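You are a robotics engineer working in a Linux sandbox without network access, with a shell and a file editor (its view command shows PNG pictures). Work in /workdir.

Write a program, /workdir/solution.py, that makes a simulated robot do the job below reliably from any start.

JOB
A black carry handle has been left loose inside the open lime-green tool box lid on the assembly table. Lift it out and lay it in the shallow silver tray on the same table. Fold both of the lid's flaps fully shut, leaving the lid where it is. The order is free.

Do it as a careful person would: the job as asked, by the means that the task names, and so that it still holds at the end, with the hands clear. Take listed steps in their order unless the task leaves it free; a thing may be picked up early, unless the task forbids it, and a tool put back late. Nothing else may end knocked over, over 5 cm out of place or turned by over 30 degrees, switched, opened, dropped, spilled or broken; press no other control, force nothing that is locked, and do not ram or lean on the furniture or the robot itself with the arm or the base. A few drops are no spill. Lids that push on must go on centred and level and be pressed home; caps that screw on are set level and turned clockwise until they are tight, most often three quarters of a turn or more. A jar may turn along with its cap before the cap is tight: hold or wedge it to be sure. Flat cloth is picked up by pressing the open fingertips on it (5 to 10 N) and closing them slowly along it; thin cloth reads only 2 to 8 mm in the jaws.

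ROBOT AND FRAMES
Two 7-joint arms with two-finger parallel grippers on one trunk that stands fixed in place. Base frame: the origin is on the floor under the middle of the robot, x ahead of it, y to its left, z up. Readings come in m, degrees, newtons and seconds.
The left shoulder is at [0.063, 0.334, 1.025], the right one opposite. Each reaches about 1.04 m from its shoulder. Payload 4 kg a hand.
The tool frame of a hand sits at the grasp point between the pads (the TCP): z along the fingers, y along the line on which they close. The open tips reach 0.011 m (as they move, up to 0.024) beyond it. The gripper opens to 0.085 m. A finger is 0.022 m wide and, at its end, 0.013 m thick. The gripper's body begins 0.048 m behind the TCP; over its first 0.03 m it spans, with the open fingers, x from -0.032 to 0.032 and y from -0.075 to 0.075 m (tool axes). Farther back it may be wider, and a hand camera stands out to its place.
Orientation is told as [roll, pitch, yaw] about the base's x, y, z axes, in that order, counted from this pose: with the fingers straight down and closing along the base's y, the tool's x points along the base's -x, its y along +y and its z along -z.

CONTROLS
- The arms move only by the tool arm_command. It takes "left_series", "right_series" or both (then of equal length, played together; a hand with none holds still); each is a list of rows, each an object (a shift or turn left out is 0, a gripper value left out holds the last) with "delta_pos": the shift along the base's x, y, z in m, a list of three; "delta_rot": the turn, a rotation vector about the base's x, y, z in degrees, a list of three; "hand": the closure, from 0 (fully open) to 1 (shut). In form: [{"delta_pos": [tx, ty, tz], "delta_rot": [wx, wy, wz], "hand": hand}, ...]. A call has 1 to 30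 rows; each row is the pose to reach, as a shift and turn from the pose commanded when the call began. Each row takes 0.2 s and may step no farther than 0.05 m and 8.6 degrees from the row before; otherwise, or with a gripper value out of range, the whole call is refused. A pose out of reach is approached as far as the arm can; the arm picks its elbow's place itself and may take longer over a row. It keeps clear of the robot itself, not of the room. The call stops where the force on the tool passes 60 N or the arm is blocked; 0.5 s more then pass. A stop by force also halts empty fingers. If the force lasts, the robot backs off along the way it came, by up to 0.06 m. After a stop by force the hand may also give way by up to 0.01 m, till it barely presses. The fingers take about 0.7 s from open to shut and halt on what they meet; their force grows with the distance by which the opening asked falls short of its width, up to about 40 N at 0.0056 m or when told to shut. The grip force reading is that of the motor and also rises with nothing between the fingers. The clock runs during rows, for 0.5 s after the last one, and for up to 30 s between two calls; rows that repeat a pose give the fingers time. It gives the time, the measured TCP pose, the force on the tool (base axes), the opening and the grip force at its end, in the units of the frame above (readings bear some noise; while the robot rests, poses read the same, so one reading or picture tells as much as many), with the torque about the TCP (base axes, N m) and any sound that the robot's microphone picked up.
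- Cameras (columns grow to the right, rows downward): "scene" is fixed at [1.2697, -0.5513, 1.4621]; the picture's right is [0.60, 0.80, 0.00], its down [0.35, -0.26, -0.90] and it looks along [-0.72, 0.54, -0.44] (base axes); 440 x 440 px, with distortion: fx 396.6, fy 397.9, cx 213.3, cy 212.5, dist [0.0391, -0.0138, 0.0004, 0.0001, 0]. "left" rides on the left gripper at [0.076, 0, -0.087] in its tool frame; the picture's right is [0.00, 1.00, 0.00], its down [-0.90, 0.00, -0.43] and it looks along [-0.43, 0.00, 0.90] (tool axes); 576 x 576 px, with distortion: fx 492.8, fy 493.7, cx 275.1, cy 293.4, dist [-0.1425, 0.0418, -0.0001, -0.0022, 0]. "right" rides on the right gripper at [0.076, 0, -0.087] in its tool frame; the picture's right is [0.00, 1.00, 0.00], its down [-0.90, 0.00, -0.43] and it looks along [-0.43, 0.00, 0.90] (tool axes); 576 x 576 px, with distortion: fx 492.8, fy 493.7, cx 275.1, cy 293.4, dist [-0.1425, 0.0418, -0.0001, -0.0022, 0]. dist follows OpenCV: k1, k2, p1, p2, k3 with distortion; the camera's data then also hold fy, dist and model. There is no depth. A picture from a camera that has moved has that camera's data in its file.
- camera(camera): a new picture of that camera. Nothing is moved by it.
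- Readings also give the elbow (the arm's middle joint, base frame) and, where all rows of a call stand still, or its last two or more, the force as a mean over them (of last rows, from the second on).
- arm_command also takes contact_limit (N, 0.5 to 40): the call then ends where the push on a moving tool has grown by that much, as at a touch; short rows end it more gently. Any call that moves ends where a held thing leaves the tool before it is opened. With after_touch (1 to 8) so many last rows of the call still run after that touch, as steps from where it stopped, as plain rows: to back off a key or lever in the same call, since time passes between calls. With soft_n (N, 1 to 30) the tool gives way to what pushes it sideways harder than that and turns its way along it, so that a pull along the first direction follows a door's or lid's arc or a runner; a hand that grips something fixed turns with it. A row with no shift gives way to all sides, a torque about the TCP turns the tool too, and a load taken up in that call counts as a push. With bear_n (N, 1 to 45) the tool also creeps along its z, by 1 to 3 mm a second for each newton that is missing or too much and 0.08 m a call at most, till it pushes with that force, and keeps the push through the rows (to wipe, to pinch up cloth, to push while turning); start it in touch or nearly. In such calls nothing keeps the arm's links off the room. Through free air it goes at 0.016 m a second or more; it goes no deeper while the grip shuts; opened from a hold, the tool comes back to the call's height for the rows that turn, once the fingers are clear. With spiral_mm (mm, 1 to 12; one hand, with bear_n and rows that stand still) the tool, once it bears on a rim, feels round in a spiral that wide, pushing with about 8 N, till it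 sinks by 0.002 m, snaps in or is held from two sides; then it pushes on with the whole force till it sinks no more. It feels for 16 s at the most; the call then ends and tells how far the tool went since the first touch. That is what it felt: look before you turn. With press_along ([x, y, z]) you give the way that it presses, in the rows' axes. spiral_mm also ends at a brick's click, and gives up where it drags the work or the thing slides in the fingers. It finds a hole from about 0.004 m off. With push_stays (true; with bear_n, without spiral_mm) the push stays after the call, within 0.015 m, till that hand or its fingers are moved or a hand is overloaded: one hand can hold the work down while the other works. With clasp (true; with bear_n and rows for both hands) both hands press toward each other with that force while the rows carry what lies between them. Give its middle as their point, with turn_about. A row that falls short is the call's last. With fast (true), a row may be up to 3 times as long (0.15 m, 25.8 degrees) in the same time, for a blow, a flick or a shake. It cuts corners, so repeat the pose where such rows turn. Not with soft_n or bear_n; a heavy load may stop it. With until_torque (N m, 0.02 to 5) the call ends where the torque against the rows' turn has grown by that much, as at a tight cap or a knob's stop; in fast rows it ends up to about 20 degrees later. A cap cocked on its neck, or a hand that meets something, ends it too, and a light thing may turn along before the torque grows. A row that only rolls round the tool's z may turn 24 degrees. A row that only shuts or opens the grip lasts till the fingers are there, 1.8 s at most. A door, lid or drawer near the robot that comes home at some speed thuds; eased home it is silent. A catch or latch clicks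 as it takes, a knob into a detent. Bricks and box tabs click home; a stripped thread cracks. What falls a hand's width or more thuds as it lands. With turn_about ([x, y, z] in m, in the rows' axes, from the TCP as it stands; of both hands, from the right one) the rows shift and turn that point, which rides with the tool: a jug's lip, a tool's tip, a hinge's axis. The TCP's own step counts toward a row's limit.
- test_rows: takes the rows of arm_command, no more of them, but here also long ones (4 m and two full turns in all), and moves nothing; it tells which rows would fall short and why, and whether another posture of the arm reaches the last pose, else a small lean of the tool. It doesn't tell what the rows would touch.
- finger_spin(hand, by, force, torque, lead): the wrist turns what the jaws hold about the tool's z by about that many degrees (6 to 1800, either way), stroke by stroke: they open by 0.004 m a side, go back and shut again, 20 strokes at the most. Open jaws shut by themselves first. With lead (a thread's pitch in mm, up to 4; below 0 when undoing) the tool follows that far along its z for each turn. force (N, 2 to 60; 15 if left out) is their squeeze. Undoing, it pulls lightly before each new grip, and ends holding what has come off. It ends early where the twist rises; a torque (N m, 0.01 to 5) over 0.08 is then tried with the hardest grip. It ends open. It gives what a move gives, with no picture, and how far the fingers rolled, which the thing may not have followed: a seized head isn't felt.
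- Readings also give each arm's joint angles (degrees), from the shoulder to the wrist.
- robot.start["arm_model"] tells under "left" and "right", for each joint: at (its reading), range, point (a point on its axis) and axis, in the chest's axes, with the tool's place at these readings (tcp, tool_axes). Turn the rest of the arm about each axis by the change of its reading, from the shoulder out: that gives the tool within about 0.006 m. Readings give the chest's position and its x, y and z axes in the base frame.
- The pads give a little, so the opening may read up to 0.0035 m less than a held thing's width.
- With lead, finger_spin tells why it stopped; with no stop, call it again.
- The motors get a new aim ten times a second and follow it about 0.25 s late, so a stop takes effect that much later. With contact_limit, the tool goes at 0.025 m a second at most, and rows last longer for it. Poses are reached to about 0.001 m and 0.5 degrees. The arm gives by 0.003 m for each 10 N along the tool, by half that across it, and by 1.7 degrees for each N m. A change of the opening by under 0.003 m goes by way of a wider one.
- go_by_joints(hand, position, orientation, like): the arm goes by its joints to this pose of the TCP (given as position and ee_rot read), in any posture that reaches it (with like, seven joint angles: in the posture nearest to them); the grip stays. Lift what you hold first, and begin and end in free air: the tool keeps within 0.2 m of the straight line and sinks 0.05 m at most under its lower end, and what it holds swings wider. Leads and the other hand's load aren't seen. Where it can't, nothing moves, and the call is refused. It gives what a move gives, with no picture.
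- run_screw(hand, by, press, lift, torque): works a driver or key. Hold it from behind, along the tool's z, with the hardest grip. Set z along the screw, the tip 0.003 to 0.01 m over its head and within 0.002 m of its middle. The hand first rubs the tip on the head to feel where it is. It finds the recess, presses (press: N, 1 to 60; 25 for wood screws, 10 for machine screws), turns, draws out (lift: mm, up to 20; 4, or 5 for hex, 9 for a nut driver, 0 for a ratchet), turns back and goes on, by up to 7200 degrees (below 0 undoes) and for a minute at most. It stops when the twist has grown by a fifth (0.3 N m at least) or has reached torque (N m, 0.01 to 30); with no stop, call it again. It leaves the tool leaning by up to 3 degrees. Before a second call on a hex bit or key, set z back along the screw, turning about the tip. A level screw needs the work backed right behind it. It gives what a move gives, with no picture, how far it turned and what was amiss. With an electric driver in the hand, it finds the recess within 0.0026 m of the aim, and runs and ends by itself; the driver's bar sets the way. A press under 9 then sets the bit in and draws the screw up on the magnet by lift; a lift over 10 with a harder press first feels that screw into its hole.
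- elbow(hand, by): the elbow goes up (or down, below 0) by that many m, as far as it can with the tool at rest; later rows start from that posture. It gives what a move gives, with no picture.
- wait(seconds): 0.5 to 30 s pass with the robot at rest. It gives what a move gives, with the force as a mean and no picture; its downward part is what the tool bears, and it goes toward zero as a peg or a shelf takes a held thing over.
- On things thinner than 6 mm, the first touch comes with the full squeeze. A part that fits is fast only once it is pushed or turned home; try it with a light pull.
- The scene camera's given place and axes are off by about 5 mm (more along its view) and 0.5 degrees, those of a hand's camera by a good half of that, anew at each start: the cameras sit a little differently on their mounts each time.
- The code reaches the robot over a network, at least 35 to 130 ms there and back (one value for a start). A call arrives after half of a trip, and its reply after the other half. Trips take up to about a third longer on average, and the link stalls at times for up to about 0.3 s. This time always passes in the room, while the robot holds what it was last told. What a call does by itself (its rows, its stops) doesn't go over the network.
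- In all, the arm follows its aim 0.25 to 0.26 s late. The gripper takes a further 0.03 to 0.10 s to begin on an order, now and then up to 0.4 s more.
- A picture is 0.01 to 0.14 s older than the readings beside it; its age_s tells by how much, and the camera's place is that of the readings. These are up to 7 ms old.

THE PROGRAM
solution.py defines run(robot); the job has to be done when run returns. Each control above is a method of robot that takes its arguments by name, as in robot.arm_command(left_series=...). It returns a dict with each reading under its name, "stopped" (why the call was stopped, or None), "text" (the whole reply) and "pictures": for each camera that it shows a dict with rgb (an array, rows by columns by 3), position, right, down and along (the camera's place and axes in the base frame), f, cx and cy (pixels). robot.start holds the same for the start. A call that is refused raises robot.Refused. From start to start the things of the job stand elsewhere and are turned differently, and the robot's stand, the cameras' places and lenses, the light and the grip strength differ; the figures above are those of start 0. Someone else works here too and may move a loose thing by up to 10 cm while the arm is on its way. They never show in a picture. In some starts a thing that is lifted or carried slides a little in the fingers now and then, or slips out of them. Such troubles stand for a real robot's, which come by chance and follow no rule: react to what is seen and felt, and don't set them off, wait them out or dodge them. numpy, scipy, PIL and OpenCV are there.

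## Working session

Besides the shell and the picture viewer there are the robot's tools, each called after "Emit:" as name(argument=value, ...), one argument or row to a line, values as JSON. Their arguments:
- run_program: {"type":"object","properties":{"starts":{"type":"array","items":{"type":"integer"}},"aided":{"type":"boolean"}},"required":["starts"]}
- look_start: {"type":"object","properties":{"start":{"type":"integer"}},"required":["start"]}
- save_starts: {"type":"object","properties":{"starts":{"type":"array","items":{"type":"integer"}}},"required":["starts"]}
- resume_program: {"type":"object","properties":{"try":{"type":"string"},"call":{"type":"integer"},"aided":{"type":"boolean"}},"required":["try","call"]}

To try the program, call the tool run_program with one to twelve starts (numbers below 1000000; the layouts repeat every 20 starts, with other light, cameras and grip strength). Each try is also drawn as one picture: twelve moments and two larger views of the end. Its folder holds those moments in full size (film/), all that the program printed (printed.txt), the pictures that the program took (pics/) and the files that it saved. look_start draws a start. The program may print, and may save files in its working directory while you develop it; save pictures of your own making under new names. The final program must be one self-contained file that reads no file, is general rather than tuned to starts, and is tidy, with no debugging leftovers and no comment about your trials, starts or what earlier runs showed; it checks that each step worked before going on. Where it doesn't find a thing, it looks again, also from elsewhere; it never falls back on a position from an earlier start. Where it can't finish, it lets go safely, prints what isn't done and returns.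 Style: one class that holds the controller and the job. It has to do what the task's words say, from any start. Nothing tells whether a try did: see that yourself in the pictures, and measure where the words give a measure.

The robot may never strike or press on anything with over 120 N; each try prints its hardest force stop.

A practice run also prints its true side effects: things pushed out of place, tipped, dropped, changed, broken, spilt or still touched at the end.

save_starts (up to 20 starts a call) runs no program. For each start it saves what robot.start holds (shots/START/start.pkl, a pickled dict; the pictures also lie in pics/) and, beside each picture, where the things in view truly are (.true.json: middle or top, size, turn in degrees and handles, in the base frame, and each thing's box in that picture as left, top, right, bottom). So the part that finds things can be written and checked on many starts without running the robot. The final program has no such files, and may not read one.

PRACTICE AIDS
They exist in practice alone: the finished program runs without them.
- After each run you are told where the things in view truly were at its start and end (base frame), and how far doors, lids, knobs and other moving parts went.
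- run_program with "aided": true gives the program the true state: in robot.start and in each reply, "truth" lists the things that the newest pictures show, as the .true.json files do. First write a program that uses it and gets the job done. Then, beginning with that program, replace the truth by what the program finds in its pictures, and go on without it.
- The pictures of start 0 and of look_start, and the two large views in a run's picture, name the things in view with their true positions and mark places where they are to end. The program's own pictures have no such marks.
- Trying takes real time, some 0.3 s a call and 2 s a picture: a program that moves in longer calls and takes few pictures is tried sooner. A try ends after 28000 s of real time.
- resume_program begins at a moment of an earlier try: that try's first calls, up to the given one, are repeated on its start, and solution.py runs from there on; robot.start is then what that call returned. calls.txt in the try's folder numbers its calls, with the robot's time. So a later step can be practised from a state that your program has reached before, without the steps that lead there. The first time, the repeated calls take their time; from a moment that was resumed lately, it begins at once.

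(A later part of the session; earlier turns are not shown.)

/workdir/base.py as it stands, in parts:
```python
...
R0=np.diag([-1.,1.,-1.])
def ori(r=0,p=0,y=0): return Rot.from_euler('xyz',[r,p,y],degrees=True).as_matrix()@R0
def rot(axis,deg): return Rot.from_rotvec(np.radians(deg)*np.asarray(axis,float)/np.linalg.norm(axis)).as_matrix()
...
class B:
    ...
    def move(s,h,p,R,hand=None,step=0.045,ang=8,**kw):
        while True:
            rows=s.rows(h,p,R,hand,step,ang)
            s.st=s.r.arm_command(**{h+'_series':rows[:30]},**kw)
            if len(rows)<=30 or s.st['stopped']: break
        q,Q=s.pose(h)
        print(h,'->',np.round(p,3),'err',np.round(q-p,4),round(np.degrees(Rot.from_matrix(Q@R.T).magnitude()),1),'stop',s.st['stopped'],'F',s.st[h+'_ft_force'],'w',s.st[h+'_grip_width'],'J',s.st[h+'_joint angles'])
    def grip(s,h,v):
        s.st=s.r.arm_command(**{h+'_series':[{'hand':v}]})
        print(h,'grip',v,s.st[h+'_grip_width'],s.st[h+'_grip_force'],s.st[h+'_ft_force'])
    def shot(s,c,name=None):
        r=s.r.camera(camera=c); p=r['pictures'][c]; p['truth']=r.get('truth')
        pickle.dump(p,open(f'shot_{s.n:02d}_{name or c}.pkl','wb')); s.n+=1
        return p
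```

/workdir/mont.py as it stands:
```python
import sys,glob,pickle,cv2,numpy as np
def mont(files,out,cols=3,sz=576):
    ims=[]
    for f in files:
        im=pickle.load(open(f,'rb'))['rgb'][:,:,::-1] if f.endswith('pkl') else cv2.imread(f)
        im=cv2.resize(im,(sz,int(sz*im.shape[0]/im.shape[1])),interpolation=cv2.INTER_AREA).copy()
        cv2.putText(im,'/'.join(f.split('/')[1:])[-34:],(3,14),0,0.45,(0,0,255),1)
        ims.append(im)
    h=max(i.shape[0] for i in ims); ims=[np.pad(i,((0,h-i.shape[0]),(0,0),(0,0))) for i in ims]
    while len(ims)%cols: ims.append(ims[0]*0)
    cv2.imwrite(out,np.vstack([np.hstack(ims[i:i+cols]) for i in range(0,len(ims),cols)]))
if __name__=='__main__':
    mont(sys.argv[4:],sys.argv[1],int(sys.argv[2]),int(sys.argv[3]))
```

View /workdir/v/m2.png

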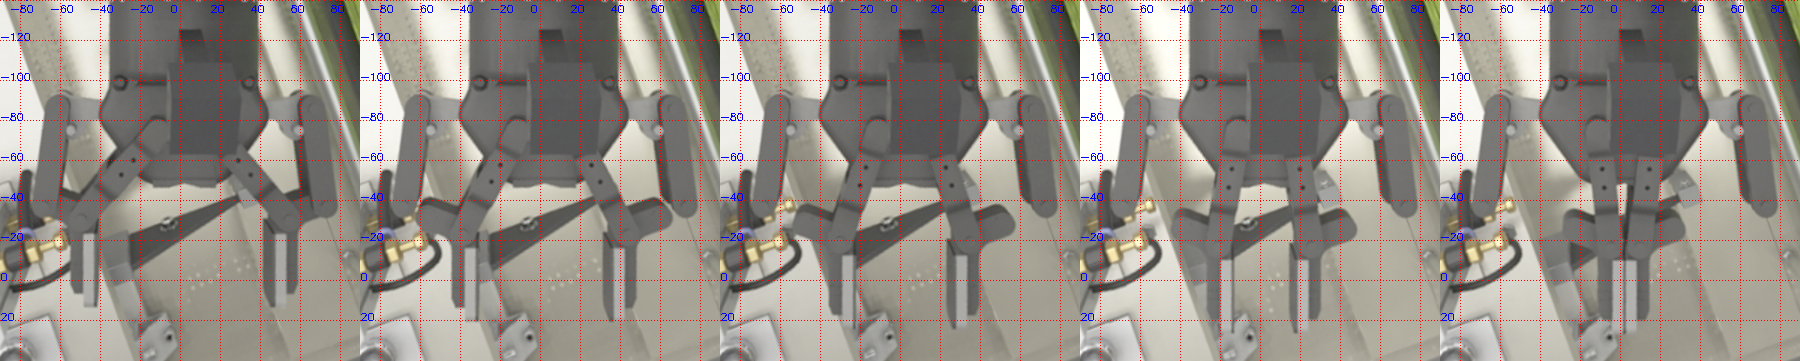

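```bash
cd /workdir; cat > ex5.py <<'E'
def tr(b,*names):
    T={t['name']:t for t in b.st.get('truth') or []}
    print('   truth',[(n[:10],T[n].get('centre'),T[n].get('yaw'),T[n].get('tilt'),T[n].get('now')) for n in T if any(k in n for k in names)], [l for l in b.st['text'].split('\n') if 'sound' in l or 'heard' in l])
    return T
def run(robot):
    b=B(robot)
    T=tr(b,'handle')
    H=np.array(T['carry handle']['centre']); lp=np.array(T['left flap of lid number one']['pivot']); L=lp-[0,0.1235,0.986]
    b.move('left',[0.42,0.35,1.22],rot(Y,-10)@ori(0,0,60))
    b.move('left',[0.45,0.40,1.22],rot(Y,-15)@ori(0,0,179))
    b.move('right',[0.45,-0.28,1.22],rot(Y,-10)@ori(0,0,-60))
    b.move('right',[0.55,-0.28,1.2],rot(Y,-15)@ori(0,0,-179))
    R=rot(X,26)@rot(Y,-8)@ori(0,0,180)
    G=H+[0,-0.002,0.016]
    b.move('right',G-0.12*R[:,2],R,hand=1-0.045/0.085);b.shot('right')
    b.move('right',G-0.04*R[:,2],R); b.shot('right'); tr(b,'handle','left flap')
    b.move('right',G,R,step=0.005,contact_limit=8); b.shot('right'); tr(b,'handle','left flap')
    b.grip('right',1); b.shot('right');b.shot('scene'); tr(b,'handle','left flap')
    b.move('right',G-0.05*R[:,2]+[0,0,0.01],R,step=0.01); tr(b,'handle','left flap')
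    b.move('right',G-0.05*R[:,2]+[0,0,0.13],R,step=0.02); b.shot('right'); tr(b,'handle','left flap')
    R=rot(Y,-8)@ori(0,0,180)
    P=L+[-0.16,0.29,0.85+0.037]
    b.move('right',[P[0],P[1],1.14],R,step=0.025);tr(b,'handle')
    b.move('right',P+[0,0,0.02],R,step=0.025);tr(b,'handle')
    b.move('right',P+[0,0,-0.015],R,step=0.004,contact_limit=5);b.shot('right');tr(b,'handle');print(b.st['text'])
    b.grip('right',0.4);tr(b,'handle')
    b.move('right',[P[0],P[1],1.15],R);b.shot('right');T=tr(b,'handle')
    b.grip('right',1)
    for side,nm in ((1,'left flap'),(-1,'right flap')):
        R=rot(Y,-15)@ori(0,0,180)
        hinge=L+[0,side*0.124,0.986]
        def tip(a,r=0.072):
            a=np.radians(a); return hinge+r*np.array([0,-side*np.cos(a),np.sin(a)])+np.array([0,side*0.017*np.sin(a),0.006*np.cos(a)])-0.024*R[:,2]
        p=tip(104)
        b.move('right',[p[0],p[1],1.15],R); b.move('right',p,R,step=0.02)
        for a in (90,75,60,45,30,20,10,5):
            b.move('right',tip(a),R,step=0.01); tr(b,nm)
        b.shot('right')
        for f in (4,8,16):
            b.move('right',tip(-6),R,step=0.002,contact_limit=f); tr(b,nm); print(b.st['text'].split('\n')[-3:])
        p=tip(0)
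        b.move('right',[p[0],p[1],1.15],R); b.shot('right'); tr(b,'flap')
    b.move('right',[0.55,-0.3,1.22],rot(Y,-20)@ori(0,0,180),hand=0); b.shot('right')
E
cat base.py ex5.py > solution.py
```

```text
(no output)
```

Emit:
run_program(
  starts=[0],
  aided=true,
)

```text
start 0: the program ran to its end; ended at 78 s after 64 calls; force stops 0; side effects: none; picture: runs/007_start0/film.png
truly, at the start (base frame, m): carry handle middle [0.64, -0.205, 0.97], turned -90.0 degrees; weighing tray top [0.624, 0.587, 0.854], turned -27.0 degrees; left flap of lid number one middle [0.703, -0.155, 1.03], turned to 91.0 degrees (shut 0.0, open 98.0); right flap of lid number one middle [0.703, -0.403, 1.03], turned to 88.0 degrees (shut 0.0, open 98.0); left closing rod middle [0.548, -0.118, 0.981], turned to -0.0 degrees (shut 0.0, open 80.0); right closing rod middle [0.548, -0.443, 0.981], turned to -0.0 degrees (shut 0.0, open 80.0); tool box lid number one middle [0.702, -0.279, 0.967], turned -90.0 degrees; right press ram middle [0.678, 0.214, 0.948], slid to 0.0 (shut 0.0, open 0.05)
truly, at the end (base frame, m): carry handle middle [0.584, -0.02, 0.864], turned 116.0 degrees; weighing tray top [0.624, 0.587, 0.854], turned -27.0 degrees; left flap of lid number one middle [0.704, -0.201, 0.986], turned to -0.0 degrees (shut 0.0, open 98.0); right flap of lid number one middle [0.703, -0.36, 0.986], turned to -0.0 degrees (shut 0.0, open 98.0); right closing rod middle [0.548, -0.443, 0.981], turned to -0.0 degrees (shut 0.0, open 80.0); tool box lid number one middle [0.702, -0.279, 0.967], turned -90.0 degrees; left closing rod middle [0.548, -0.118, 0.981], turned to -0.0 degrees (shut 0.0, open 80.0); right press ram middle [0.678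, 0.214, 0.948], slid to 0.0 (shut 0.0, open 0.05); weighing tray middle [0.624, 0.587, 0.858], turned -27.0 degrees
truly, parts that move: left flap of lid number one turns from 0 (shut) to 98 (open) degrees: 91 at the start, -0 to 91 on the way, -0 at the end; right flap of lid number one turns from 0 (shut) to 98 (open) degrees: 88 at the start, -0 to 88 on the way, -0 at the end; left closing rod turns from 0 (shut) to 80 (open) degrees: -0 at the start, -0 to -0 on the way, -0 at the end; right closing rod turns from 0 (shut) to 80 (open) degrees: -0 at the start, -0 to -0 on the way, -0 at the end; right press ram slides from 0 (shut) to 50 (open) mm: 0 at the start, 0 to 0 on the way, 0 at the end
, -0.1, 0.3] w 0.0 J [147.3, -57.6, 91.9, 64.3, 68.3, 89.4, -33.6]
   truth [('right flap', [0.703, -0.36, 0.986], None, None, -0.0)] []
right -> [ 0.696 -0.333  1.021] err [ 0.0005 -0.0002 -0.0001] 0.3 stop None F [-0.2, 0.5, 0.5] w 0.0 J [147.5, -58.2, 92.1, 64.2, 68.3, 89.1, -33.3]
   truth [('right flap', [0.703, -0.36, 0.986], None, None, -0.0)] []
right -> [ 0.696 -0.33   1.008] err [ 0.0008 -0.0018  0.0084] 0.3 stop stopped in row 7 (right hand): the force on the tool changed by as much as was asked; the commanded pose now lies on the row's line, as far along as the tool got F [-0.2, -0.3, 0.7] w 0.0 J [147.3, -58.5, 92.3, 65.3, 68.6, 88.3, -34.0]
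   truth [('right flap', [0.703, -0.36, 0.986], None, None, -0.0)] []
['chest position: [0.0001, 0.0, 1.0248]', 'chest axes: [[1.0, 0.0, 0.0], [0.0, 1.0, 0.0], [0.0, 0.0, 1.0]]', "stopped in row 7 (right hand): the force on the tool changed by as much as was asked; the commanded pose now lies on the row's line, as far along as the tool got"]
right -> [ 0.696 -0.33   1.008] err [ 0.0002 -0.0016  0.0083] 0.5 stop stopped in row 5 (right hand): the force on the tool changed by as much as was asked; the commanded pose now lies on the row's line, as far along as the tool got F [-0.2, 0.5, 0.8] w 0.0 J [147.0, -58.2, 92.3, 66.2, 68.7, 87.7, -34.7]
   truth [('right flap', [0.703, -0.36, 0.986], None, None, -0.0)] []
['chest position: [0.0001, 0.0, 1.0248]', 'chest axes: [[1.0, 0.0, 0.0], [0.0, 1.0, 0.0], [0.0, 0.0, 1.0]]', "stopped in row 5 (right hand): the force on the tool changed by as much as was asked; the commanded pose now lies on the row's line, as far along as the tool got"]
right -> [ 0.696 -0.33   1.008] err [ 0.0007 -0.002   0.0081] 0.2 stop None F [0.4, -2.4, 13.6] w 0.0 J [147.6, -58.4, 92.7, 64.9, 68.4, 88.5, -34.1]
   truth [('right flap', [0.703, -0.36, 0.986], None, None, -0.0)] []
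["right joints allow a turn about the tool's z of: [170.0, -210.0]", 'chest position: [-0.0001, 0.0001, 1.0248]', 'chest axes: [[1.0, 0.0, 0.0003], [0.0, 1.0, -0.0001], [-0.0003, 0.0001, 1.0]]']
right -> [ 0.696 -0.331  1.15 ] err [-0.0014  0.0016 -0.0091] 0.5 stop None F [-0.5, -0.4, 0.2] w 0.0 J [157.3, -51.1, 93.4, 40.1, 66.3, 103.3, -21.4]
   truth [('left flap ', [0.704, -0.201, 0.986], None, None, -0.0), ('right flap', [0.703, -0.36, 0.986], None, None, -0.0)] []
right -> [ 0.55 -0.3   1.22] err [ 0.0003 -0.0003 -0.001 ] 0.4 stop None F [0.4, 0.2, -0.6] w 0.085 J [135.4, -36.1, 75.8, 67.9, 53.6, 100.6, -38.6]
```

```bash
cd /workdir; sed -E 's/ J \[.*//; s/; the commanded pose now[^F]*//; s/the force on the tool changed by as much as was asked/touch/; s/\(right hand\)//' runs/007_start0/printed.txt | grep -v 'chest\|^left_\|^right_' | cut -c1-210 | sed -n '5,62p'; python3 mont.py v/m.png 4 400 runs/007_start0/shot_0[0-7]*.pkl
```

```text
right -> [ 0.55 -0.28  1.2 ] err [-0.0003  0.0001  0.0005] 0.3 stop None F [0.2, 0.1, 0.3] w 0.0853
right -> [ 0.623 -0.259  1.093] err [-0.0001  0.0007  0.0016] 0.1 stop None F [0.6, 0.0, -0.1] w 0.0452
right -> [ 0.634 -0.224  1.022] err [-0.0002 -0.0003 -0.0006] 0.2 stop None F [-0.3, 0.3, -1.2] w 0.0452
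   truth [('carry hand', [0.663, -0.224, 0.97], -91.0, 0, None), ('left flap ', [0.703, -0.155, 1.03], None, None, 91.0)] []
right -> [ 0.64  -0.207  0.986] err [ 0.0008 -0.0003 -0.0009] 0.3 stop None F [-0.2, 0.0, -0.1] w 0.0452
   truth [('carry hand', [0.664, -0.214, 0.97], -95.0, 0, None), ('left flap ', [0.703, -0.155, 1.03], None, None, 91.0)] []
right grip 1 0.0299 39.8 [-0.1, -0.1, -1.2]
   truth [('carry hand', [0.664, -0.207, 0.97], -90.0, 2, None), ('left flap ', [0.703, -0.155, 1.03], None, None, 91.0)] []
right -> [ 0.633 -0.229  1.041] err [-0.0006  0.0001 -0.0002] 0.4 stop None F [-0.1, 0.4, -0.8] w 0.0299
   truth [('carry hand', [0.656, -0.227, 1.026], -90.0, 1, None), ('left flap ', [0.703, -0.155, 1.03], None, None, 91.0)] []
right -> [ 0.633 -0.229  1.161] err [-0.      0.0003 -0.0003] 0.3 stop None F [0.3, -0.1, 0.0] w 0.0299
   truth [('carry hand', [0.656, -0.227, 1.145], -90.0, 2, None), ('left flap ', [0.703, -0.155, 1.03], None, None, 91.0)] []
right -> [0.542 0.011 1.14 ] err [ 0.0298 -0.0769  0.0067] 8.0 stop None F [0.2, 0.2, -0.2] w 0.0299
   truth [('carry hand', [0.595, -0.07, 1.132], -90.0, 20, None)] []
right -> [0.542 0.011 0.907] err [ 0.0202 -0.05    0.1537] 5.8 stop None F [-0.2, 0.6, -0.4] w 0.0299
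   truth [('carry hand', [0.585, -0.044, 1.046], -90.0, 22, None)] []
right -> [0.542 0.011 0.872] err [ 0.0131 -0.0344  0.0997] 4.5 stop None F [0.1, 0.0, -0.7] w 0.0299
   truth [('carry hand', [0.579, -0.029, 0.958], -91.0, 23, None)] []
t: 37.0
right hand out of reach, approached as far as the arm can: row 2 (row 2: joint 1 at its end (1 is at the shoulder); short by 0.005 m and 1.0 degrees)
right joints allow a turn about the tool's z of: [100.0, -250.0]
right grip 0.4 0.0515 0.1 [0.1, -0.5, -0.1]
   truth [('carry hand', [0.584, -0.02, 0.864], 116.0, 94, None)] []
right -> [0.542 0.011 1.15 ] err [ 0.0128 -0.0343 -0.172 ] 4.5 stop None F [0.7, 0.4, 0.9] w 0.0515
   truth [('carry hand', [0.584, -0.02, 0.864], 116.0, 94, None)] []
right grip 1 0.0 29.1 [0.5, 0.0, 1.0]
right -> [ 0.696 -0.122  1.15 ] err [-0.0775  0.0518 -0.0937] 4.5 stop None F [-0.4, 0.5, 0.1] w 0.0
right -> [ 0.696 -0.122  1.078] err [-0.0606  0.0386 -0.0158] 3.4 stop None F [0.9, -0.2, -0.6] w 0.0
right -> [ 0.696 -0.138  1.081] err [-0.011   0.0092 -0.0035] 0.7 stop None F [0.8, -0.5, -0.4] w 0.0
   truth [('left flap ', [0.704, -0.161, 1.03], None, None, 83.0)] []
right -> [ 0.696 -0.158  1.08 ] err [ 0.0003 -0.0005 -0.0004] 0.3 stop None F [-0.6, -0.4, -1.1] w 0.0
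   truth [('left flap ', [0.704, -0.172, 1.027], None, None, 68.5)] []
right -> [ 0.696 -0.177  1.075] err [-0.0009  0.0013  0.0001] 0.5 stop None F [0.0, 0.7, 0.4] w 0.0
   truth [('left flap ', [0.704, -0.191, 1.013], None, None, 37.2)] []
right -> [ 0.696 -0.194  1.064] err [ 0.0007 -0.0013 -0.0006] 0.2 stop None F [0.7, 0.2, -0.1] w 0.0
   truth [('left flap ', [0.704, -0.201, 0.986], None, None, -0.0)] ['heard: thud']
right -> [ 0.696 -0.209  1.05 ] err [ 0.0004 -0.001   0.0005] 0.2 stop None F [0.0, -0.4, -0.2] w 0.0
   truth [('left flap ', [0.704, -0.201, 0.986], None, None, -0.0)] []
right -> [ 0.696 -0.217  1.039] err [-0.0001  0.0008 -0.0001] 0.3 stop None F [-0.1, 0.6, 0.6] w 0.0
   truth [('left flap ', [0.704, -0.201, 0.986], None, None, -0.0)] []
right -> [ 0.696 -0.223  1.028] err [-0.0003  0.0005  0.0001] 0.2 stop None F [0.0, 0.4, 0.3] w 0.0
   truth [('left flap ', [0.704, -0.201, 0.986], None, None, -0.0)] []
right -> [ 0.696 -0.226  1.021] err [-0.0002 -0.0007  0.0001] 0.1 stop None F [-0.3, 0.2, -0.7] w 0.0
   truth [('left flap ', [0.704, -0.201, 0.986], None, None, -0.0)] []
right -> [ 0.696 -0.229  1.008] err [0.0004 0.0018 0.0084] 0.1 stop stopped in row 7 : touchF [-0.6, 1.1, 0.8] w 0.0
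   truth [('left flap ', [0.704, -0.201, 0.986], None, None, -0.0)] []
right -> [ 0.696 -0.229  1.008] err [0.0003 0.0017 0.0083] 0.1 stop stopped in row 5 : touchF [-0.2, -0.8, -0.3] w 0.0
   truth [('left flap ', [0.704, -0.201, 0.986], None, None, -0.0)] []
right -> [ 0.696 -0.229  1.008] err [0.0002 0.0016 0.0082] 0.5 stop None F [2.0, 1.5, 11.5] w 0.0
   truth [('left flap ', [0.704, -0.201, 0.986], None, None, -0.0)] []
right -> [ 0.696 -0.227  1.15 ] err [-0.0016 -0.0014 -0.0083] 0.5 stop None F [-0.4, 0.5, 0.2] w 0.0
   truth [('left flap ', [0.704, -0.201, 0.986], None, None, -0.0), ('right flap', [0.703, -0.403, 1.03], None, None, 87.9)] []
right -> [ 0.696 -0.437  1.15 ] err [ 0.0004 -0.0003  0.0008] 0.2 stop None F [0.2, 0.5, 0.2] w 0.0
right -> [ 0.696 -0.437  1.078] err [ 0.0002  0.     -0.0006] 0.3 stop None F [-0.9, 0.1, -0.1] w 0.0
right -> [ 0.696 -0.42   1.081] err [0.0006 0.0005 0.0005] 0.4 stop None F [0.5, 0.5, 0.0] w 0.0
   truth [('right flap', [0.703, -0.395, 1.029], None, None, 77.5)] []
right -> [ 0.696 -0.401  1.08 ] err [-0.0008  0.0005 -0.0015] 0.5 stop None F [-0.4, -0.3, -0.1] w 0.0
   truth [('right flap', [0.703, -0.387, 1.027], None, None, 67.6)] []
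```

View /workdir/v/m.png

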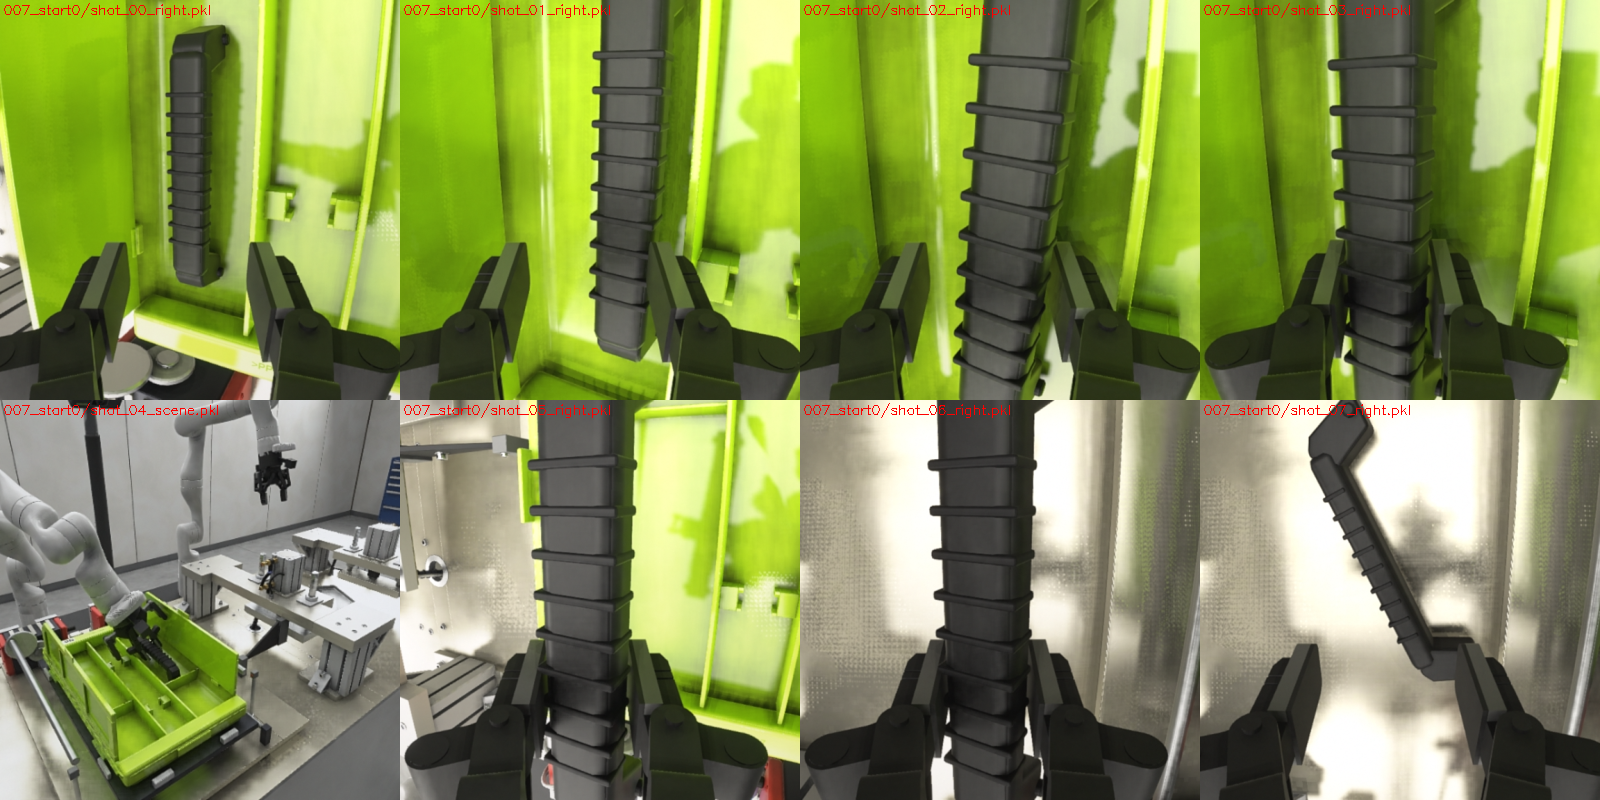

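```bash
cd /workdir; cat >> base.py <<'E'
def eul(R): return Rot.from_matrix(R@R0.T).as_euler('xyz',degrees=True).tolist()
def gbj(b,h,p,R,like):
    try:
        b.st=b.r.go_by_joints(hand=h,position=list(map(float,p)),orientation=eul(R),like=like)
        print(h,'gbj',np.round(p,3),b.st[h+'_position'],b.st[h+'_joint angles'],b.st[h+'_elbow'],b.st['t'],b.st['stopped'])
    except b.r.Refused as e: print('refused',e)
def tr(b,*names):
    T={t['name']:t for t in b.st.get('truth') or []}
    print('   truth',b.st['t'],[(n[:6],T[n].get('centre',T[n].get('top')),T[n].get('yaw'),T[n].get('tilt'),T[n].get('now')) for n in T if any(k in n for k in names)], [l for l in b.st['text'].split('\n') if 'heard' in l])
    return T
def path(b,h,poses,**kw):
    p0,Ra=b.pose(h)
    rows=[{'delta_pos':(p-p0).tolist(),'delta_rot':Rot.from_matrix(R@Ra.T).as_rotvec(degrees=True).tolist(),'hand':1-w/0.085} for p,R,w in poses]
    b.st=b.r.arm_command(**{h+'_series':rows},**kw)
    print(h,'path',b.st['stopped'],b.st[h+'_ft_force'],np.round(b.pose(h)[0]-poses[-1][0],4))
E
cat > ex6.py <<'E'
def run(robot):
    b=B(robot)
    T=tr(b,'handle')
    lp=np.array(T['left flap of lid number one']['pivot']); L=lp-[0,0.1235,0.986]
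    gbj(b,'left',[0.50,0.42,1.25],rot(Y,-25)@ori(0,0,180),[0,15,0,70,0,80,0])
    gbj(b,'right',[0.55,-0.28,1.25],rot(Y,-25)@ori(0,0,180),[0,15,0,70,0,80,0])
    b.shot('right')
    for side,nm in ((-1,'right flap'),):
        hinge=L+[0,side*0.124,0.986]
        def pose(a,w,s,gap=0.0):
            beta=(90-a)*35/90
            R=rot(X,side*beta)@rot(Y,-12)@ori(0,0,180)
            t=np.radians(a); tip=hinge+0.098*np.array([0,-side*np.cos(t),np.sin(t)])
            n=rot(X,side*beta)@np.array([0,side,0.]); d=rot(X,side*beta)@np.array([0,0,-1.])
            dz=np.sqrt(0.05715**2-(0.0376+w/2-0.0425)**2)-0.043
            return tip+n*(w/2-gap)+d*s-(0.011+dz)*R[:,2],R,w
        p,R,w=pose(90,0.04,0.016,0.018)
        b.move('right',p+[0,0,0.04],R,hand=1-w/0.085); b.shot('right')
        b.move('right',p,R,step=0.01,contact_limit=5); b.shot('right');tr(b,nm)
        path(b,'right',[pose(90,0.02,0.016,0.008)]*2); tr(b,nm)
        W=lambda a:np.interp(a,[0,35,55,90],[0.05,0.05,0.022,0.02]); S=lambda a:np.interp(a,[0,30,90],[0.005,0.013,0.016]); Gp=lambda a:np.interp(a,[60,90],[0,0.008])
        for a0,a1 in ((90,70),(70,55),(55,40),(40,25),(25,12),(12,5),(5,0),(0,-3)):
            path(b,'right',[pose(a,W(a),S(a),Gp(a)) for a in np.linspace(a0,a1,6)[1:]],contact_limit=6); print(a1,end=''); tr(b,nm); b.shot('right')
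        p,R=b.pose('right')
        b.move('right',p+[0,-side*0.012,0],R,step=0.002); tr(b,nm); b.shot('right')
        b.move('right',p+[0,-side*0.012,0]-0.12*R[:,2],R); tr(b,nm)
    b.move('right',[0.55,-0.28,1.22],rot(Y,-15)@ori(0,0,180))
    b.move('right',[0.55,0.02,1.15],rot(X,20)@rot(Y,-8)@ori(0,0,180)); print(b.st['right_elbow'])
    b.move('right',[0.55,0.04,0.93],rot(X,20)@rot(Y,-8)@ori(0,0,180)); print(b.st['right_elbow'])
    b.st=robot.elbow(hand='right',by=0.2); print(b.st['text'])
    b.move('right',[0.55,0.02,1.15],rot(X,20)@rot(Y,-8)@ori(0,0,180)); print(b.st['right_elbow'])
E
cat base.py ex6.py > solution.py
```

```text
(no output)
```

Emit:
run_program(
  starts=[0],
  aided=true,
)

```text
start 0: the program ran to its end; ended at 49 s after 32 calls; force stops 0; side effects: none; picture: runs/008_start0/film.png
truly, at the start (base frame, m): carry handle middle [0.64, -0.205, 0.97], turned -90.0 degrees; weighing tray top [0.624, 0.587, 0.854], turned -27.0 degrees; left flap of lid number one middle [0.703, -0.155, 1.03], turned to 91.0 degrees (shut 0.0, open 98.0); right flap of lid number one middle [0.703, -0.403, 1.03], turned to 88.0 degrees (shut 0.0, open 98.0); left closing rod middle [0.548, -0.118, 0.981], turned to -0.0 degrees (shut 0.0, open 80.0); right closing rod middle [0.548, -0.443, 0.981], turned to -0.0 degrees (shut 0.0, open 80.0); tool box lid number one middle [0.702, -0.279, 0.967], turned -90.0 degrees; right press ram middle [0.678, 0.214, 0.948], slid to 0.0 (shut 0.0, open 0.05)
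truly, at the end (base frame, m): carry handle middle [0.64, -0.207, 0.97], turned -90.0 degrees; weighing tray top [0.624, 0.587, 0.854], turned -27.0 degrees; left flap of lid number one middle [0.703, -0.156, 1.03], turned to 91.2 degrees (shut 0.0, open 98.0); right flap of lid number one middle [0.703, -0.361, 0.986], turned to -0.0 degrees (shut 0.0, open 98.0); left closing rod middle [0.548, -0.118, 0.981], turned to -0.0 degrees (shut 0.0, open 80.0); right press ram middle [0.678, 0.214, 0.948], slid to 0.0 (shut 0.0, open 0.05); tool box lid number one middle [0.702, -0.281, 0.967], turned -90.0 degrees; left press ram middle [0.695, 0.68, 0.95], slid to 0.0 (shut 0.0, open 0.05); weighing tray middle [0.624, 0.587, 0.858], turned -27.0 degrees
truly, parts that move: left flap of lid number one turns from 0 (shut) to 98 (open) degrees: 91 at the start, 91 to 91.2 on the way, 91.2 at the end; right flap of lid number one turns from 0 (shut) to 98 (open) degrees: 88 at the start, 0 to 88 on the way, -0 at the end; left closing rod turns from 0 (shut) to 80 (open) degrees: -0 at the start, -0 to -0 on the way, -0 at the end; right closing rod turns from 0 (shut) to 80 (open) degrees: -0 at the start, -0 to -0 on the way, -0 at the end; right press ram slides from 0 (shut) to 50 (open) mm: 0 at the start, 0 to 0 on the way, 0 at the end; left press ram slides from 0 (shut) to 50 (open) mm: 0 at the start, 0 to 0 on the way, 0 at the end
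.0001 -0.0007  0.0001]
25   truth 28.4 [('right ', [0.703, -0.365, 1.006], None, None, 25.9)] []
right path None [0.1, 1.5, -0.1] [ 0.0002  0.0008 -0.0005]
12   truth 30.1 [('right ', [0.703, -0.361, 0.996], None, None, 12.2)] []
right path None [0.0, -0.5, -0.3] [ 0.0005 -0.0006  0.0003]
5   truth 32.5 [('right ', [0.703, -0.361, 0.991], None, None, 6.1)] []
right path None [-1.0, 0.5, -0.6] [-0.0001  0.0005 -0.0008]
0   truth 34.2 [('right ', [0.703, -0.361, 0.986], None, None, 0.0)] ['heard: thud']
right path None [-0.3, 1.3, 0.1] [-0.0004  0.0001 -0.0001]
-3   truth 35.9 [('right ', [0.703, -0.361, 0.986], None, None, -0.0)] []
right -> [ 0.697 -0.304  1.008] err [0.     0.0003 0.0006] 0.0 stop None F [-0.6, -0.1, -1.2] w 0.0501 J [27.0, 46.0, 17.3, 56.7, 26.1, 76.7, -16.7]
   truth 37.9 [('right ', [0.703, -0.361, 0.986], None, None, -0.0)] []
right -> [ 0.672 -0.235  1.103] err [ 0.0002 -0.0003  0.0005] 0.1 stop None F [-0.1, 0.8, -0.4] w 0.0501 J [32.0, 45.5, 17.3, 40.0, 25.7, 95.2, -13.1]
   truth 39.4 [('right ', [0.703, -0.361, 0.986], None, None, -0.0)] []
right -> [ 0.55 -0.28  1.22] err [-0.0008  0.0001  0.    ] 0.1 stop None F [0.1, -0.1, -0.3] w 0.0501 J [13.1, 15.0, 9.8, 58.8, -1.6, 91.4, -4.3]
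right -> [0.55 0.02 1.15] err [ 0.001  -0.0014 -0.0003] 0.3 stop None F [-0.5, 0.1, -0.5] w 0.0501 J [29.0, 28.1, 1.1, 54.2, -14.2, 81.1, -29.6]
[0.2341, -0.2386, 1.3949]
right -> [0.55 0.04 0.93] err [0.0001 0.0009 0.0014] 0.4 stop None F [0.3, 0.9, -0.4] w 0.0501 J [29.3, 35.5, -2.0, 82.6, -16.4, 45.9, -22.1]
[0.2758, -0.2138, 1.3676]
t: 47.1
left_position: [0.4997, 0.4201, 1.2496]
left_ee_rot: [-0.1, 24.9, -180.0]
left_ft_force: [-0.6, -0.1, -0.6]
left_wrist_torque: [-0.01, -0.02, 0.01]
left_grip_width: 0.0849
left_grip_force: 0.1
left_joint angles: [-8.8, 2.4, 8.2, 71.9, -7.4, 81.8, 16.3]
left_elbow: [0.0781, 0.3364, 1.4445]
right_position: [0.5501, 0.0409, 0.9314]
right_ee_rot: [-20.2, 7.4, 177.6]
right_ft_force: [0.2, -0.3, 0.1]
right_wrist_torque: [0.03, 0.02, 0.02]
right_grip_width: 0.0501
right_grip_force: 0.0
right_joint angles: [29.3, 35.5, -2.0, 82.6, -16.4, 45.9, -22.0]
right_elbow: [0.2758, -0.2138, 1.3676]
right hand out of reach, approached as far as the arm can: row 1
chest position: [0.0001, 0.0, 1.0248]
chest axes: [[1.0, 0.0, 0.0], [0.0, 1.0, 0.0], [0.0, 0.0, 1.0]]
right -> [0.55 0.02 1.15] err [-0.0008  0.002  -0.0018] 0.2 stop None F [0.3, -0.3, -0.6] w 0.0501 J [28.8, 28.0, 0.0, 54.7, -13.5, 80.4, -30.0]
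[0.2359, -0.24, 1.395]
```

```bash
cd /workdir; sed -E 's/ J \[.*//; s/; the commanded pose now[^F]*//; s/the force on the tool changed by as much as was asked/touch/' runs/008_start0/printed.txt | cut -c1-200 | sed -n '2,16p'; python3 mont.py v/m.png 5 330 runs/008_start0/shot_0[24789]*.pkl
```

```text
left gbj [0.5  0.42 1.25] [0.4997, 0.42, 1.2497] [-8.8, 2.4, 8.2, 71.9, -7.4, 81.8, 16.3] [0.0766, 0.3368, 1.4463] 6.9 None
right gbj [ 0.55 -0.28  1.25] [0.5497, -0.2801, 1.2504] [7.7, 8.4, -0.2, 65.0, 3.5, 81.9, -7.6] [0.1195, -0.3285, 1.4409] 15.7 None
right -> [ 0.697 -0.406  1.131] err [-0.0008 -0.0011  0.0004] 0.3 stop None F [0.1, -0.5, 1.1] w 0.0402
right -> [ 0.697 -0.406  1.091] err [ 0.0007  0.001  -0.0009] 0.2 stop None F [0.1, -0.4, -0.1] w 0.0401
   truth 19.8 [('right ', [0.703, -0.403, 1.03], None, None, 88.0)] []
right path None [-0.9, 0.9, -0.3] [ 0.0005 -0.0003  0.0001]
   truth 20.9 [('right ', [0.703, -0.403, 1.03], None, None, 88.0)] []
right path None [-1.3, 1.1, 0.9] [-0.0005  0.0004  0.0003]
70   truth 22.6 [('right ', [0.703, -0.394, 1.029], None, None, 76.8)] []
right path None [0.4, 1.0, 0.0] [ 0.0003 -0.0005 -0.    ]
55   truth 24.3 [('right ', [0.703, -0.379, 1.023], None, None, 55.7)] []
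right path None [0.6, 0.8, 1.0] [ 0.      0.0006 -0.0001]
40   truth 26.0 [('right ', [0.703, -0.37, 1.015], None, None, 39.8)] []
right path None [-0.6, 0.3, -1.1] [-0.0001 -0.0007  0.0001]
25   truth 28.4 [('right ', [0.703, -0.365, 1.006], None, None, 25.9)] []
```

View /workdir/v/m.png

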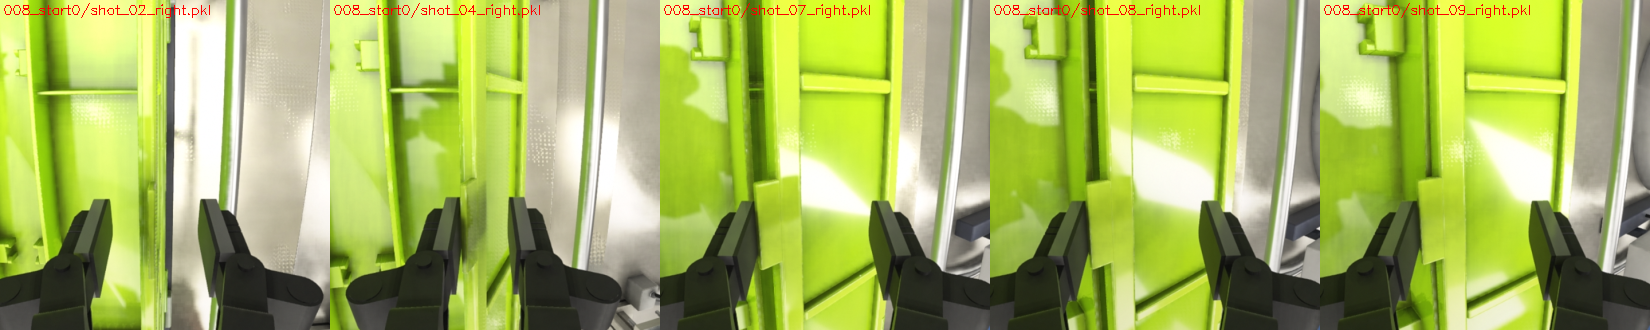

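```bash
cd /workdir; cat > ex7.py <<'E'
def run(robot):
    b=B(robot)
    T=tr(b,'handle')
    lp=np.array(T['left flap of lid number one']['pivot']); L=lp-[0,0.1235,0.986]
    gbj(b,'right',[0.55,-0.28,1.25],rot(Y,-25)@ori(0,0,180),[0,15,0,70,0,80,0])
    b.shot('right')
    for side,nm,rad,bm in ((-1,'right flap',0.101,42),):
        hinge=L+[0,side*0.124,0.986]
        def pose(a,w,s,gap=0.0):
            beta=(90-max(a,15))*bm/75
            R=rot(X,side*beta)@rot(Y,-12)@ori(0,0,180)
            t=np.radians(a); tip=hinge+rad*np.array([0,-side*np.cos(t),np.sin(t)])
            n=rot(X,side*beta)@np.array([0,side,0.]); d=rot(X,side*beta)@np.array([0,0,-1.])
            dz=np.sqrt(0.05715**2-(0.0376+w/2-0.0425)**2)-0.043
            return tip+n*(w/2-gap)+d*s-(0.011+dz)*R[:,2],R,w
        p,R,w=pose(90,0.04,0.016,0.018)
        b.move('right',p+[0,0,0.04],R,hand=1-w/0.085)
        b.move('right',p,R,step=0.01,contact_limit=5)
        path(b,'right',[pose(90,0.02,0.016,0.008)]*2)
        W=lambda a:np.interp(a,[0,35,55,90],[0.05,0.05,0.022,0.02]); S=lambda a:np.interp(a,[15,40,90],[0.007,0.013,0.016]); Gp=lambda a:np.interp(a,[60,90],[0,0.008])
        A=[90,55,30,15,10,7,5,4,3,2,1,0,-1,-2,-3]
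        for a0,a1 in zip(A,A[1:]):
            path(b,'right',[pose(a,W(a),S(a),Gp(a)) for a in np.linspace(a0,a1,9)[1:]],contact_limit=6); print(a1,end=''); tr(b,nm,'tool box')
        b.shot('right');b.shot('scene')
        p,R=b.pose('right')
        b.move('right',p+[0,-side*0.012,0],R,step=0.001); tr(b,nm); b.shot('right')
        b.move('right',p+[0,-side*0.012,0]-0.12*R[:,2],R); tr(b,nm)
E
cat base.py ex7.py > solution.py
```

```text
(no output)
```

Emit:
run_program(
  starts=[0],
  aided=true,
)

```text
start 0: the program ran to its end; ended at 50 s after 24 calls; force stops 0; side effects: none; picture: runs/009_start0/film.png
truly, at the start (base frame, m): carry handle middle [0.64, -0.205, 0.97], turned -90.0 degrees; weighing tray top [0.624, 0.587, 0.854], turned -27.0 degrees; left flap of lid number one middle [0.703, -0.155, 1.03], turned to 91.0 degrees (shut 0.0, open 98.0); right flap of lid number one middle [0.703, -0.403, 1.03], turned to 88.0 degrees (shut 0.0, open 98.0); left closing rod middle [0.548, -0.118, 0.981], turned to -0.0 degrees (shut 0.0, open 80.0); right closing rod middle [0.548, -0.443, 0.981], turned to -0.0 degrees (shut 0.0, open 80.0); tool box lid number one middle [0.702, -0.279, 0.967], turned -90.0 degrees; right press ram middle [0.678, 0.214, 0.948], slid to 0.0 (shut 0.0, open 0.05)
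truly, at the end (base frame, m): carry handle middle [0.64, -0.206, 0.97], turned -90.0 degrees; weighing tray top [0.624, 0.587, 0.854], turned -27.0 degrees; left flap of lid number one middle [0.703, -0.155, 1.03], turned to 92.7 degrees (shut 0.0, open 98.0); right flap of lid number one middle [0.703, -0.361, 0.986], turned to -0.0 degrees (shut 0.0, open 98.0); tool box lid number one middle [0.702, -0.28, 0.967], turned -90.0 degrees; left closing rod middle [0.548, -0.118, 0.981], turned to -0.0 degrees (shut 0.0, open 80.0); right closing rod middle [0.548, -0.443, 0.981], turned to -0.0 degrees (shut 0.0, open 80.0); right press ram middle [0.678, 0.214, 0.948], slid to 0.0 (shut 0.0, open 0.05)
truly, parts that move: left flap of lid number one turns from 0 (shut) to 98 (open) degrees: 91 at the start, 91 to 92.7 on the way, 92.7 at the end; right flap of lid number one turns from 0 (shut) to 98 (open) degrees: 88 at the start, -0 to 88 on the way, -0 at the end; left closing rod turns from 0 (shut) to 80 (open) degrees: -0 at the start, -0 to -0 on the way, -0 at the end; right closing rod turns from 0 (shut) to 80 (open) degrees: -0 at the start, -0 to -0 on the way, -0 at the end; right press ram slides from 0 (shut) to 50 (open) mm: 0 at the start, 0 to 0 on the way, 0 at the end
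8, 0.967], -90.0, 0, None)] []
right path None [-0.6, 0.9, 0.1] [ 0.0006 -0.0003 -0.0001]
10   truth 23.7 [('right ', [0.703, -0.361, 0.994], None, None, 9.5), ('tool b', [0.702, -0.28, 0.967], -90.0, 0, None)] []
right path None [-1.1, 0.8, -0.8] [-0.0002  0.      0.0003]
7   truth 25.9 [('right ', [0.703, -0.36, 0.991], None, None, 6.4), ('tool b', [0.702, -0.28, 0.967], -90.0, 0, None)] []
right path None [0.9, -0.1, -0.2] [-0.0002  0.0002 -0.0002]
5   truth 28.1 [('right ', [0.703, -0.36, 0.989], None, None, 4.0), ('tool b', [0.702, -0.28, 0.967], -90.0, 0, None)] []
right path None [0.8, -0.3, -1.0] [-0.0002  0.0003  0.0004]
4   truth 30.2 [('right ', [0.703, -0.36, 0.989], None, None, 3.2), ('tool b', [0.702, -0.28, 0.967], -90.0, 0, None)] []
right path None [0.3, 0.3, 0.9] [ 0.0004 -0.0005 -0.0004]
3   truth 32.4 [('right ', [0.703, -0.361, 0.988], None, None, 2.0), ('tool b', [0.702, -0.28, 0.967], -90.0, 0, None)] []
right path None [0.3, 0.3, -1.1] [-0.0006  0.0002  0.0003]
2   truth 34.6 [('right ', [0.703, -0.361, 0.987], None, None, 0.8), ('tool b', [0.702, -0.28, 0.967], -90.0, 0, None)] []
right path None [0.1, -0.6, -0.1] [ 0.0006 -0.0001 -0.0001]
1   truth 36.8 [('right ', [0.703, -0.361, 0.986], None, None, -0.0), ('tool b', [0.702, -0.28, 0.967], -90.0, 0, None)] ['heard: thud']
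right path None [-0.5, 0.8, 0.6] [-0.     -0.0005  0.    ]
0   truth 39.0 [('right ', [0.703, -0.361, 0.986], None, None, -0.0), ('tool b', [0.702, -0.28, 0.967], -90.0, 0, None)] []
right path None [0.3, 0.7, 0.9] [ 0.0002  0.0005 -0.0002]
-1   truth 41.2 [('right ', [0.703, -0.361, 0.986], None, None, -0.0), ('tool b', [0.702, -0.28, 0.967], -90.0, 0, None)] []
right path None [-0.5, 0.6, 0.0] [-0.0005 -0.0002 -0.0003]
-2   truth 43.4 [('right ', [0.703, -0.361, 0.986], None, None, -0.0), ('tool b', [0.702, -0.28, 0.967], -90.0, 0, None)] []
right path None [-0.7, -0.1, 0.5] [-0.0004 -0.0002  0.0009]
-3   truth 45.5 [('right ', [0.703, -0.361, 0.986], None, None, -0.0), ('tool b', [0.702, -0.28, 0.967], -90.0, 0, None)] []
right -> [ 0.697 -0.3    1.009] err [ 0.0009  0.     -0.0007] 0.4 stop None F [-0.3, 0.0, 0.3] w 0.0507 J [29.4, 48.4, 17.9, 55.8, 30.6, 78.8, -19.4]
   truth 48.9 [('right ', [0.703, -0.361, 0.986], None, None, -0.0)] []
right -> [ 0.672 -0.221  1.096] err [-0.0006 -0.0006  0.0009] 0.1 stop None F [-0.4, -0.2, 0.2] w 0.0507 J [35.2, 48.6, 18.0, 38.9, 30.2, 97.1, -14.9]
   truth 50.3 [('right ', [0.703, -0.361, 0.986], None, None, -0.0)] []
```

```bash
cd /workdir; sed -E 's/ J \[.*//; s/; the commanded pose now[^F]*//; s/the force on the tool changed by as much as was asked/touch/; s/None, //g' runs/009_start0/printed.txt | cut -c1-170 | sed -n '6,24p'
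```

```text
right path None [-0.8, 0.2, 0.3] [ 0.0004 -0.001   0.0013]
55   truth 16.6 [('right ', [0.703, -0.381, 1.024], 58.2), ('tool b', [0.702, -0.279, 0.967], -90.0, 0, None)] []
right path None [-1.0, 1.7, -0.3] [-0.0002  0.0009 -0.0015]
30   truth 19.3 [('right ', [0.703, -0.365, 1.007], 28.1), ('tool b', [0.702, -0.28, 0.967], -90.0, 0, None)] []
right path None [-0.6, -1.1, -0.6] [-0.0004  0.0002  0.0004]
15   truth 21.5 [('right ', [0.703, -0.361, 0.997], 14.3), ('tool b', [0.702, -0.28, 0.967], -90.0, 0, None)] []
right path None [-0.6, 0.9, 0.1] [ 0.0006 -0.0003 -0.0001]
10   truth 23.7 [('right ', [0.703, -0.361, 0.994], 9.5), ('tool b', [0.702, -0.28, 0.967], -90.0, 0, None)] []
right path None [-1.1, 0.8, -0.8] [-0.0002  0.      0.0003]
7   truth 25.9 [('right ', [0.703, -0.36, 0.991], 6.4), ('tool b', [0.702, -0.28, 0.967], -90.0, 0, None)] []
right path None [0.9, -0.1, -0.2] [-0.0002  0.0002 -0.0002]
5   truth 28.1 [('right ', [0.703, -0.36, 0.989], 4.0), ('tool b', [0.702, -0.28, 0.967], -90.0, 0, None)] []
right path None [0.8, -0.3, -1.0] [-0.0002  0.0003  0.0004]
4   truth 30.2 [('right ', [0.703, -0.36, 0.989], 3.2), ('tool b', [0.702, -0.28, 0.967], -90.0, 0, None)] []
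right path None [0.3, 0.3, 0.9] [ 0.0004 -0.0005 -0.0004]
3   truth 32.4 [('right ', [0.703, -0.361, 0.988], 2.0), ('tool b', [0.702, -0.28, 0.967], -90.0, 0, None)] []
right path None [0.3, 0.3, -1.1] [-0.0006  0.0002  0.0003]
2   truth 34.6 [('right ', [0.703, -0.361, 0.987], 0.8), ('tool b', [0.702, -0.28, 0.967], -90.0, 0, None)] []
right path None [0.1, -0.6, -0.1] [ 0.0006 -0.0001 -0.0001]
```

```bash
cd /workdir; cat > ex8.py <<'E'
import io,contextlib
def run(robot):
    b=B(robot); out=[]
    with contextlib.redirect_stdout(io.StringIO()):
        try: go(b,out)
        except Exception as e: out.append(repr(e))
    open('log.txt','w').write('\n'.join(out)+'\n')
def go(b,out):
    T=tr(b); lp=np.array(T['left flap of lid number one']['pivot']); L=lp-[0,0.1235,0.986]
    last={}
    def note(tag,h='right',always=False):
        T=tr(b); t=T.get('carry handle'); y=T.get('weighing tray')
        s=f"{tag} t={b.st['t']} w={b.st[h+'_grip_width']} "
        if t: s+=f"H{(np.array(t['centre'])-L).round(3).tolist()} {t['yaw']} {t['tilt']} inhand{(b.pose(h)[1].T@(t['centre']-b.pose(h)[0])).round(3).tolist()}"; last['H']=t
        if y: s+=f" T{(np.array(y.get('top',y.get('centre')))-L).round(3).tolist()} {y['yaw']}"; last['T']=y
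        out.append(s+' '+str(b.st['stopped'] or '')[:150]+str([l for l in b.st['text'].split('\n') if 'heard' in l]))
        return last
    gbj(b,'left',[0.52,L[1]+0.73,1.28],rot(Y,-28)@ori(0,0,180),[0,15,0,70,0,80,0])
    gbj(b,'right',[0.55,-0.28,1.25],rot(Y,-25)@ori(0,0,180),[0,15,0,70,0,80,0])
    b.shot('left'); note('look')
    b.shot('right'); H=np.array(note('look')['H']['centre'])
    R=rot(X,28)@rot(Y,-8)@ori(0,0,180)
    for d in (0.12,0.045,0.045):
        b.move('right',H+[0,-0.002,0.016]-d*R[:,2],R,hand=1-0.045/0.085); H=np.array(note('hover')['H']['centre'])
    G=H+[0,-0.002,0.016]
    b.move('right',G,R,step=0.005,contact_limit=6); note('down')
    b.grip('right',1); note('grip')
    b.move('right',G-0.05*R[:,2]+[0,0,0.01],R,step=0.01); note('lift')
    b.move('right',[G[0],G[1]-0.02,1.15],R,step=0.02); note('lift2')
    P=L+[-0.16,0.31,0.85+0.037]; R=rot(X,22)@rot(Y,-8)@ori(0,0,180)
    b.move('right',[P[0],P[1],1.15],R,step=0.025);note('over')
    b.move('right',P+[0,0,0.02],R,step=0.025);note('low')
    if b.st['right_grip_width']<0.01: b.shot('right');b.shot('scene'); note('lost'); return
    b.move('right',P+[0,0,-0.015],R,step=0.004,contact_limit=5);note('set')
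    b.grip('right',0.4);note('open')
    b.move('right',P-0.05*R[:,2],R);b.move('right',[P[0],P[1]-0.02,1.17],R);b.move('right',[0.55,-0.35,1.2],R)
    R=rot(Y,-5)@ori(0,0,180)
    b.move('left',[P[0],P[1],1.2],R,hand=0.3); b.shot('left'); H=np.array(note('lhover','left')['H']['centre'])
    b.move('left',H+[0,0,0.06],R); H=np.array(note('lhover','left')['H']['centre'])
    b.move('left',H+[0,0,0.012],R,step=0.005,contact_limit=6);b.grip('left',1);note('lgrip','left')
    b.move('left',[H[0],H[1],1.19],R,step=0.02); note('llift','left')
    b.move('left',[0.5,L[1]+0.73,1.19],R,step=0.025); b.shot('left'); y=note('lcarry','left')['T']
    if b.st['left_grip_width']<0.01: b.shot('scene'); return
    for z in (1.06,0.93):
        c=np.array(y.get('top',y.get('centre'))); a=(y['yaw']+90)%180-90
        c[1]=np.clip(c[1],L[1]+0.66,L[1]+0.81)
        R=rot(Z,a)@rot(Y,-5)@ori(0,0,180)
        b.move('left',[c[0],c[1],z],R,step=0.025); y=note('tray','left')['T']
    b.shot('left')
    b.move('left',[c[0],c[1],0.86],R,step=0.004,contact_limit=5);note('lset','left')
    b.grip('left',0.4);b.move('left',[c[0],c[1],1.1],R);b.shot('left');note('end','left')
E
cat base.py ex8.py > solution.py
```

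```text
(no output)
```

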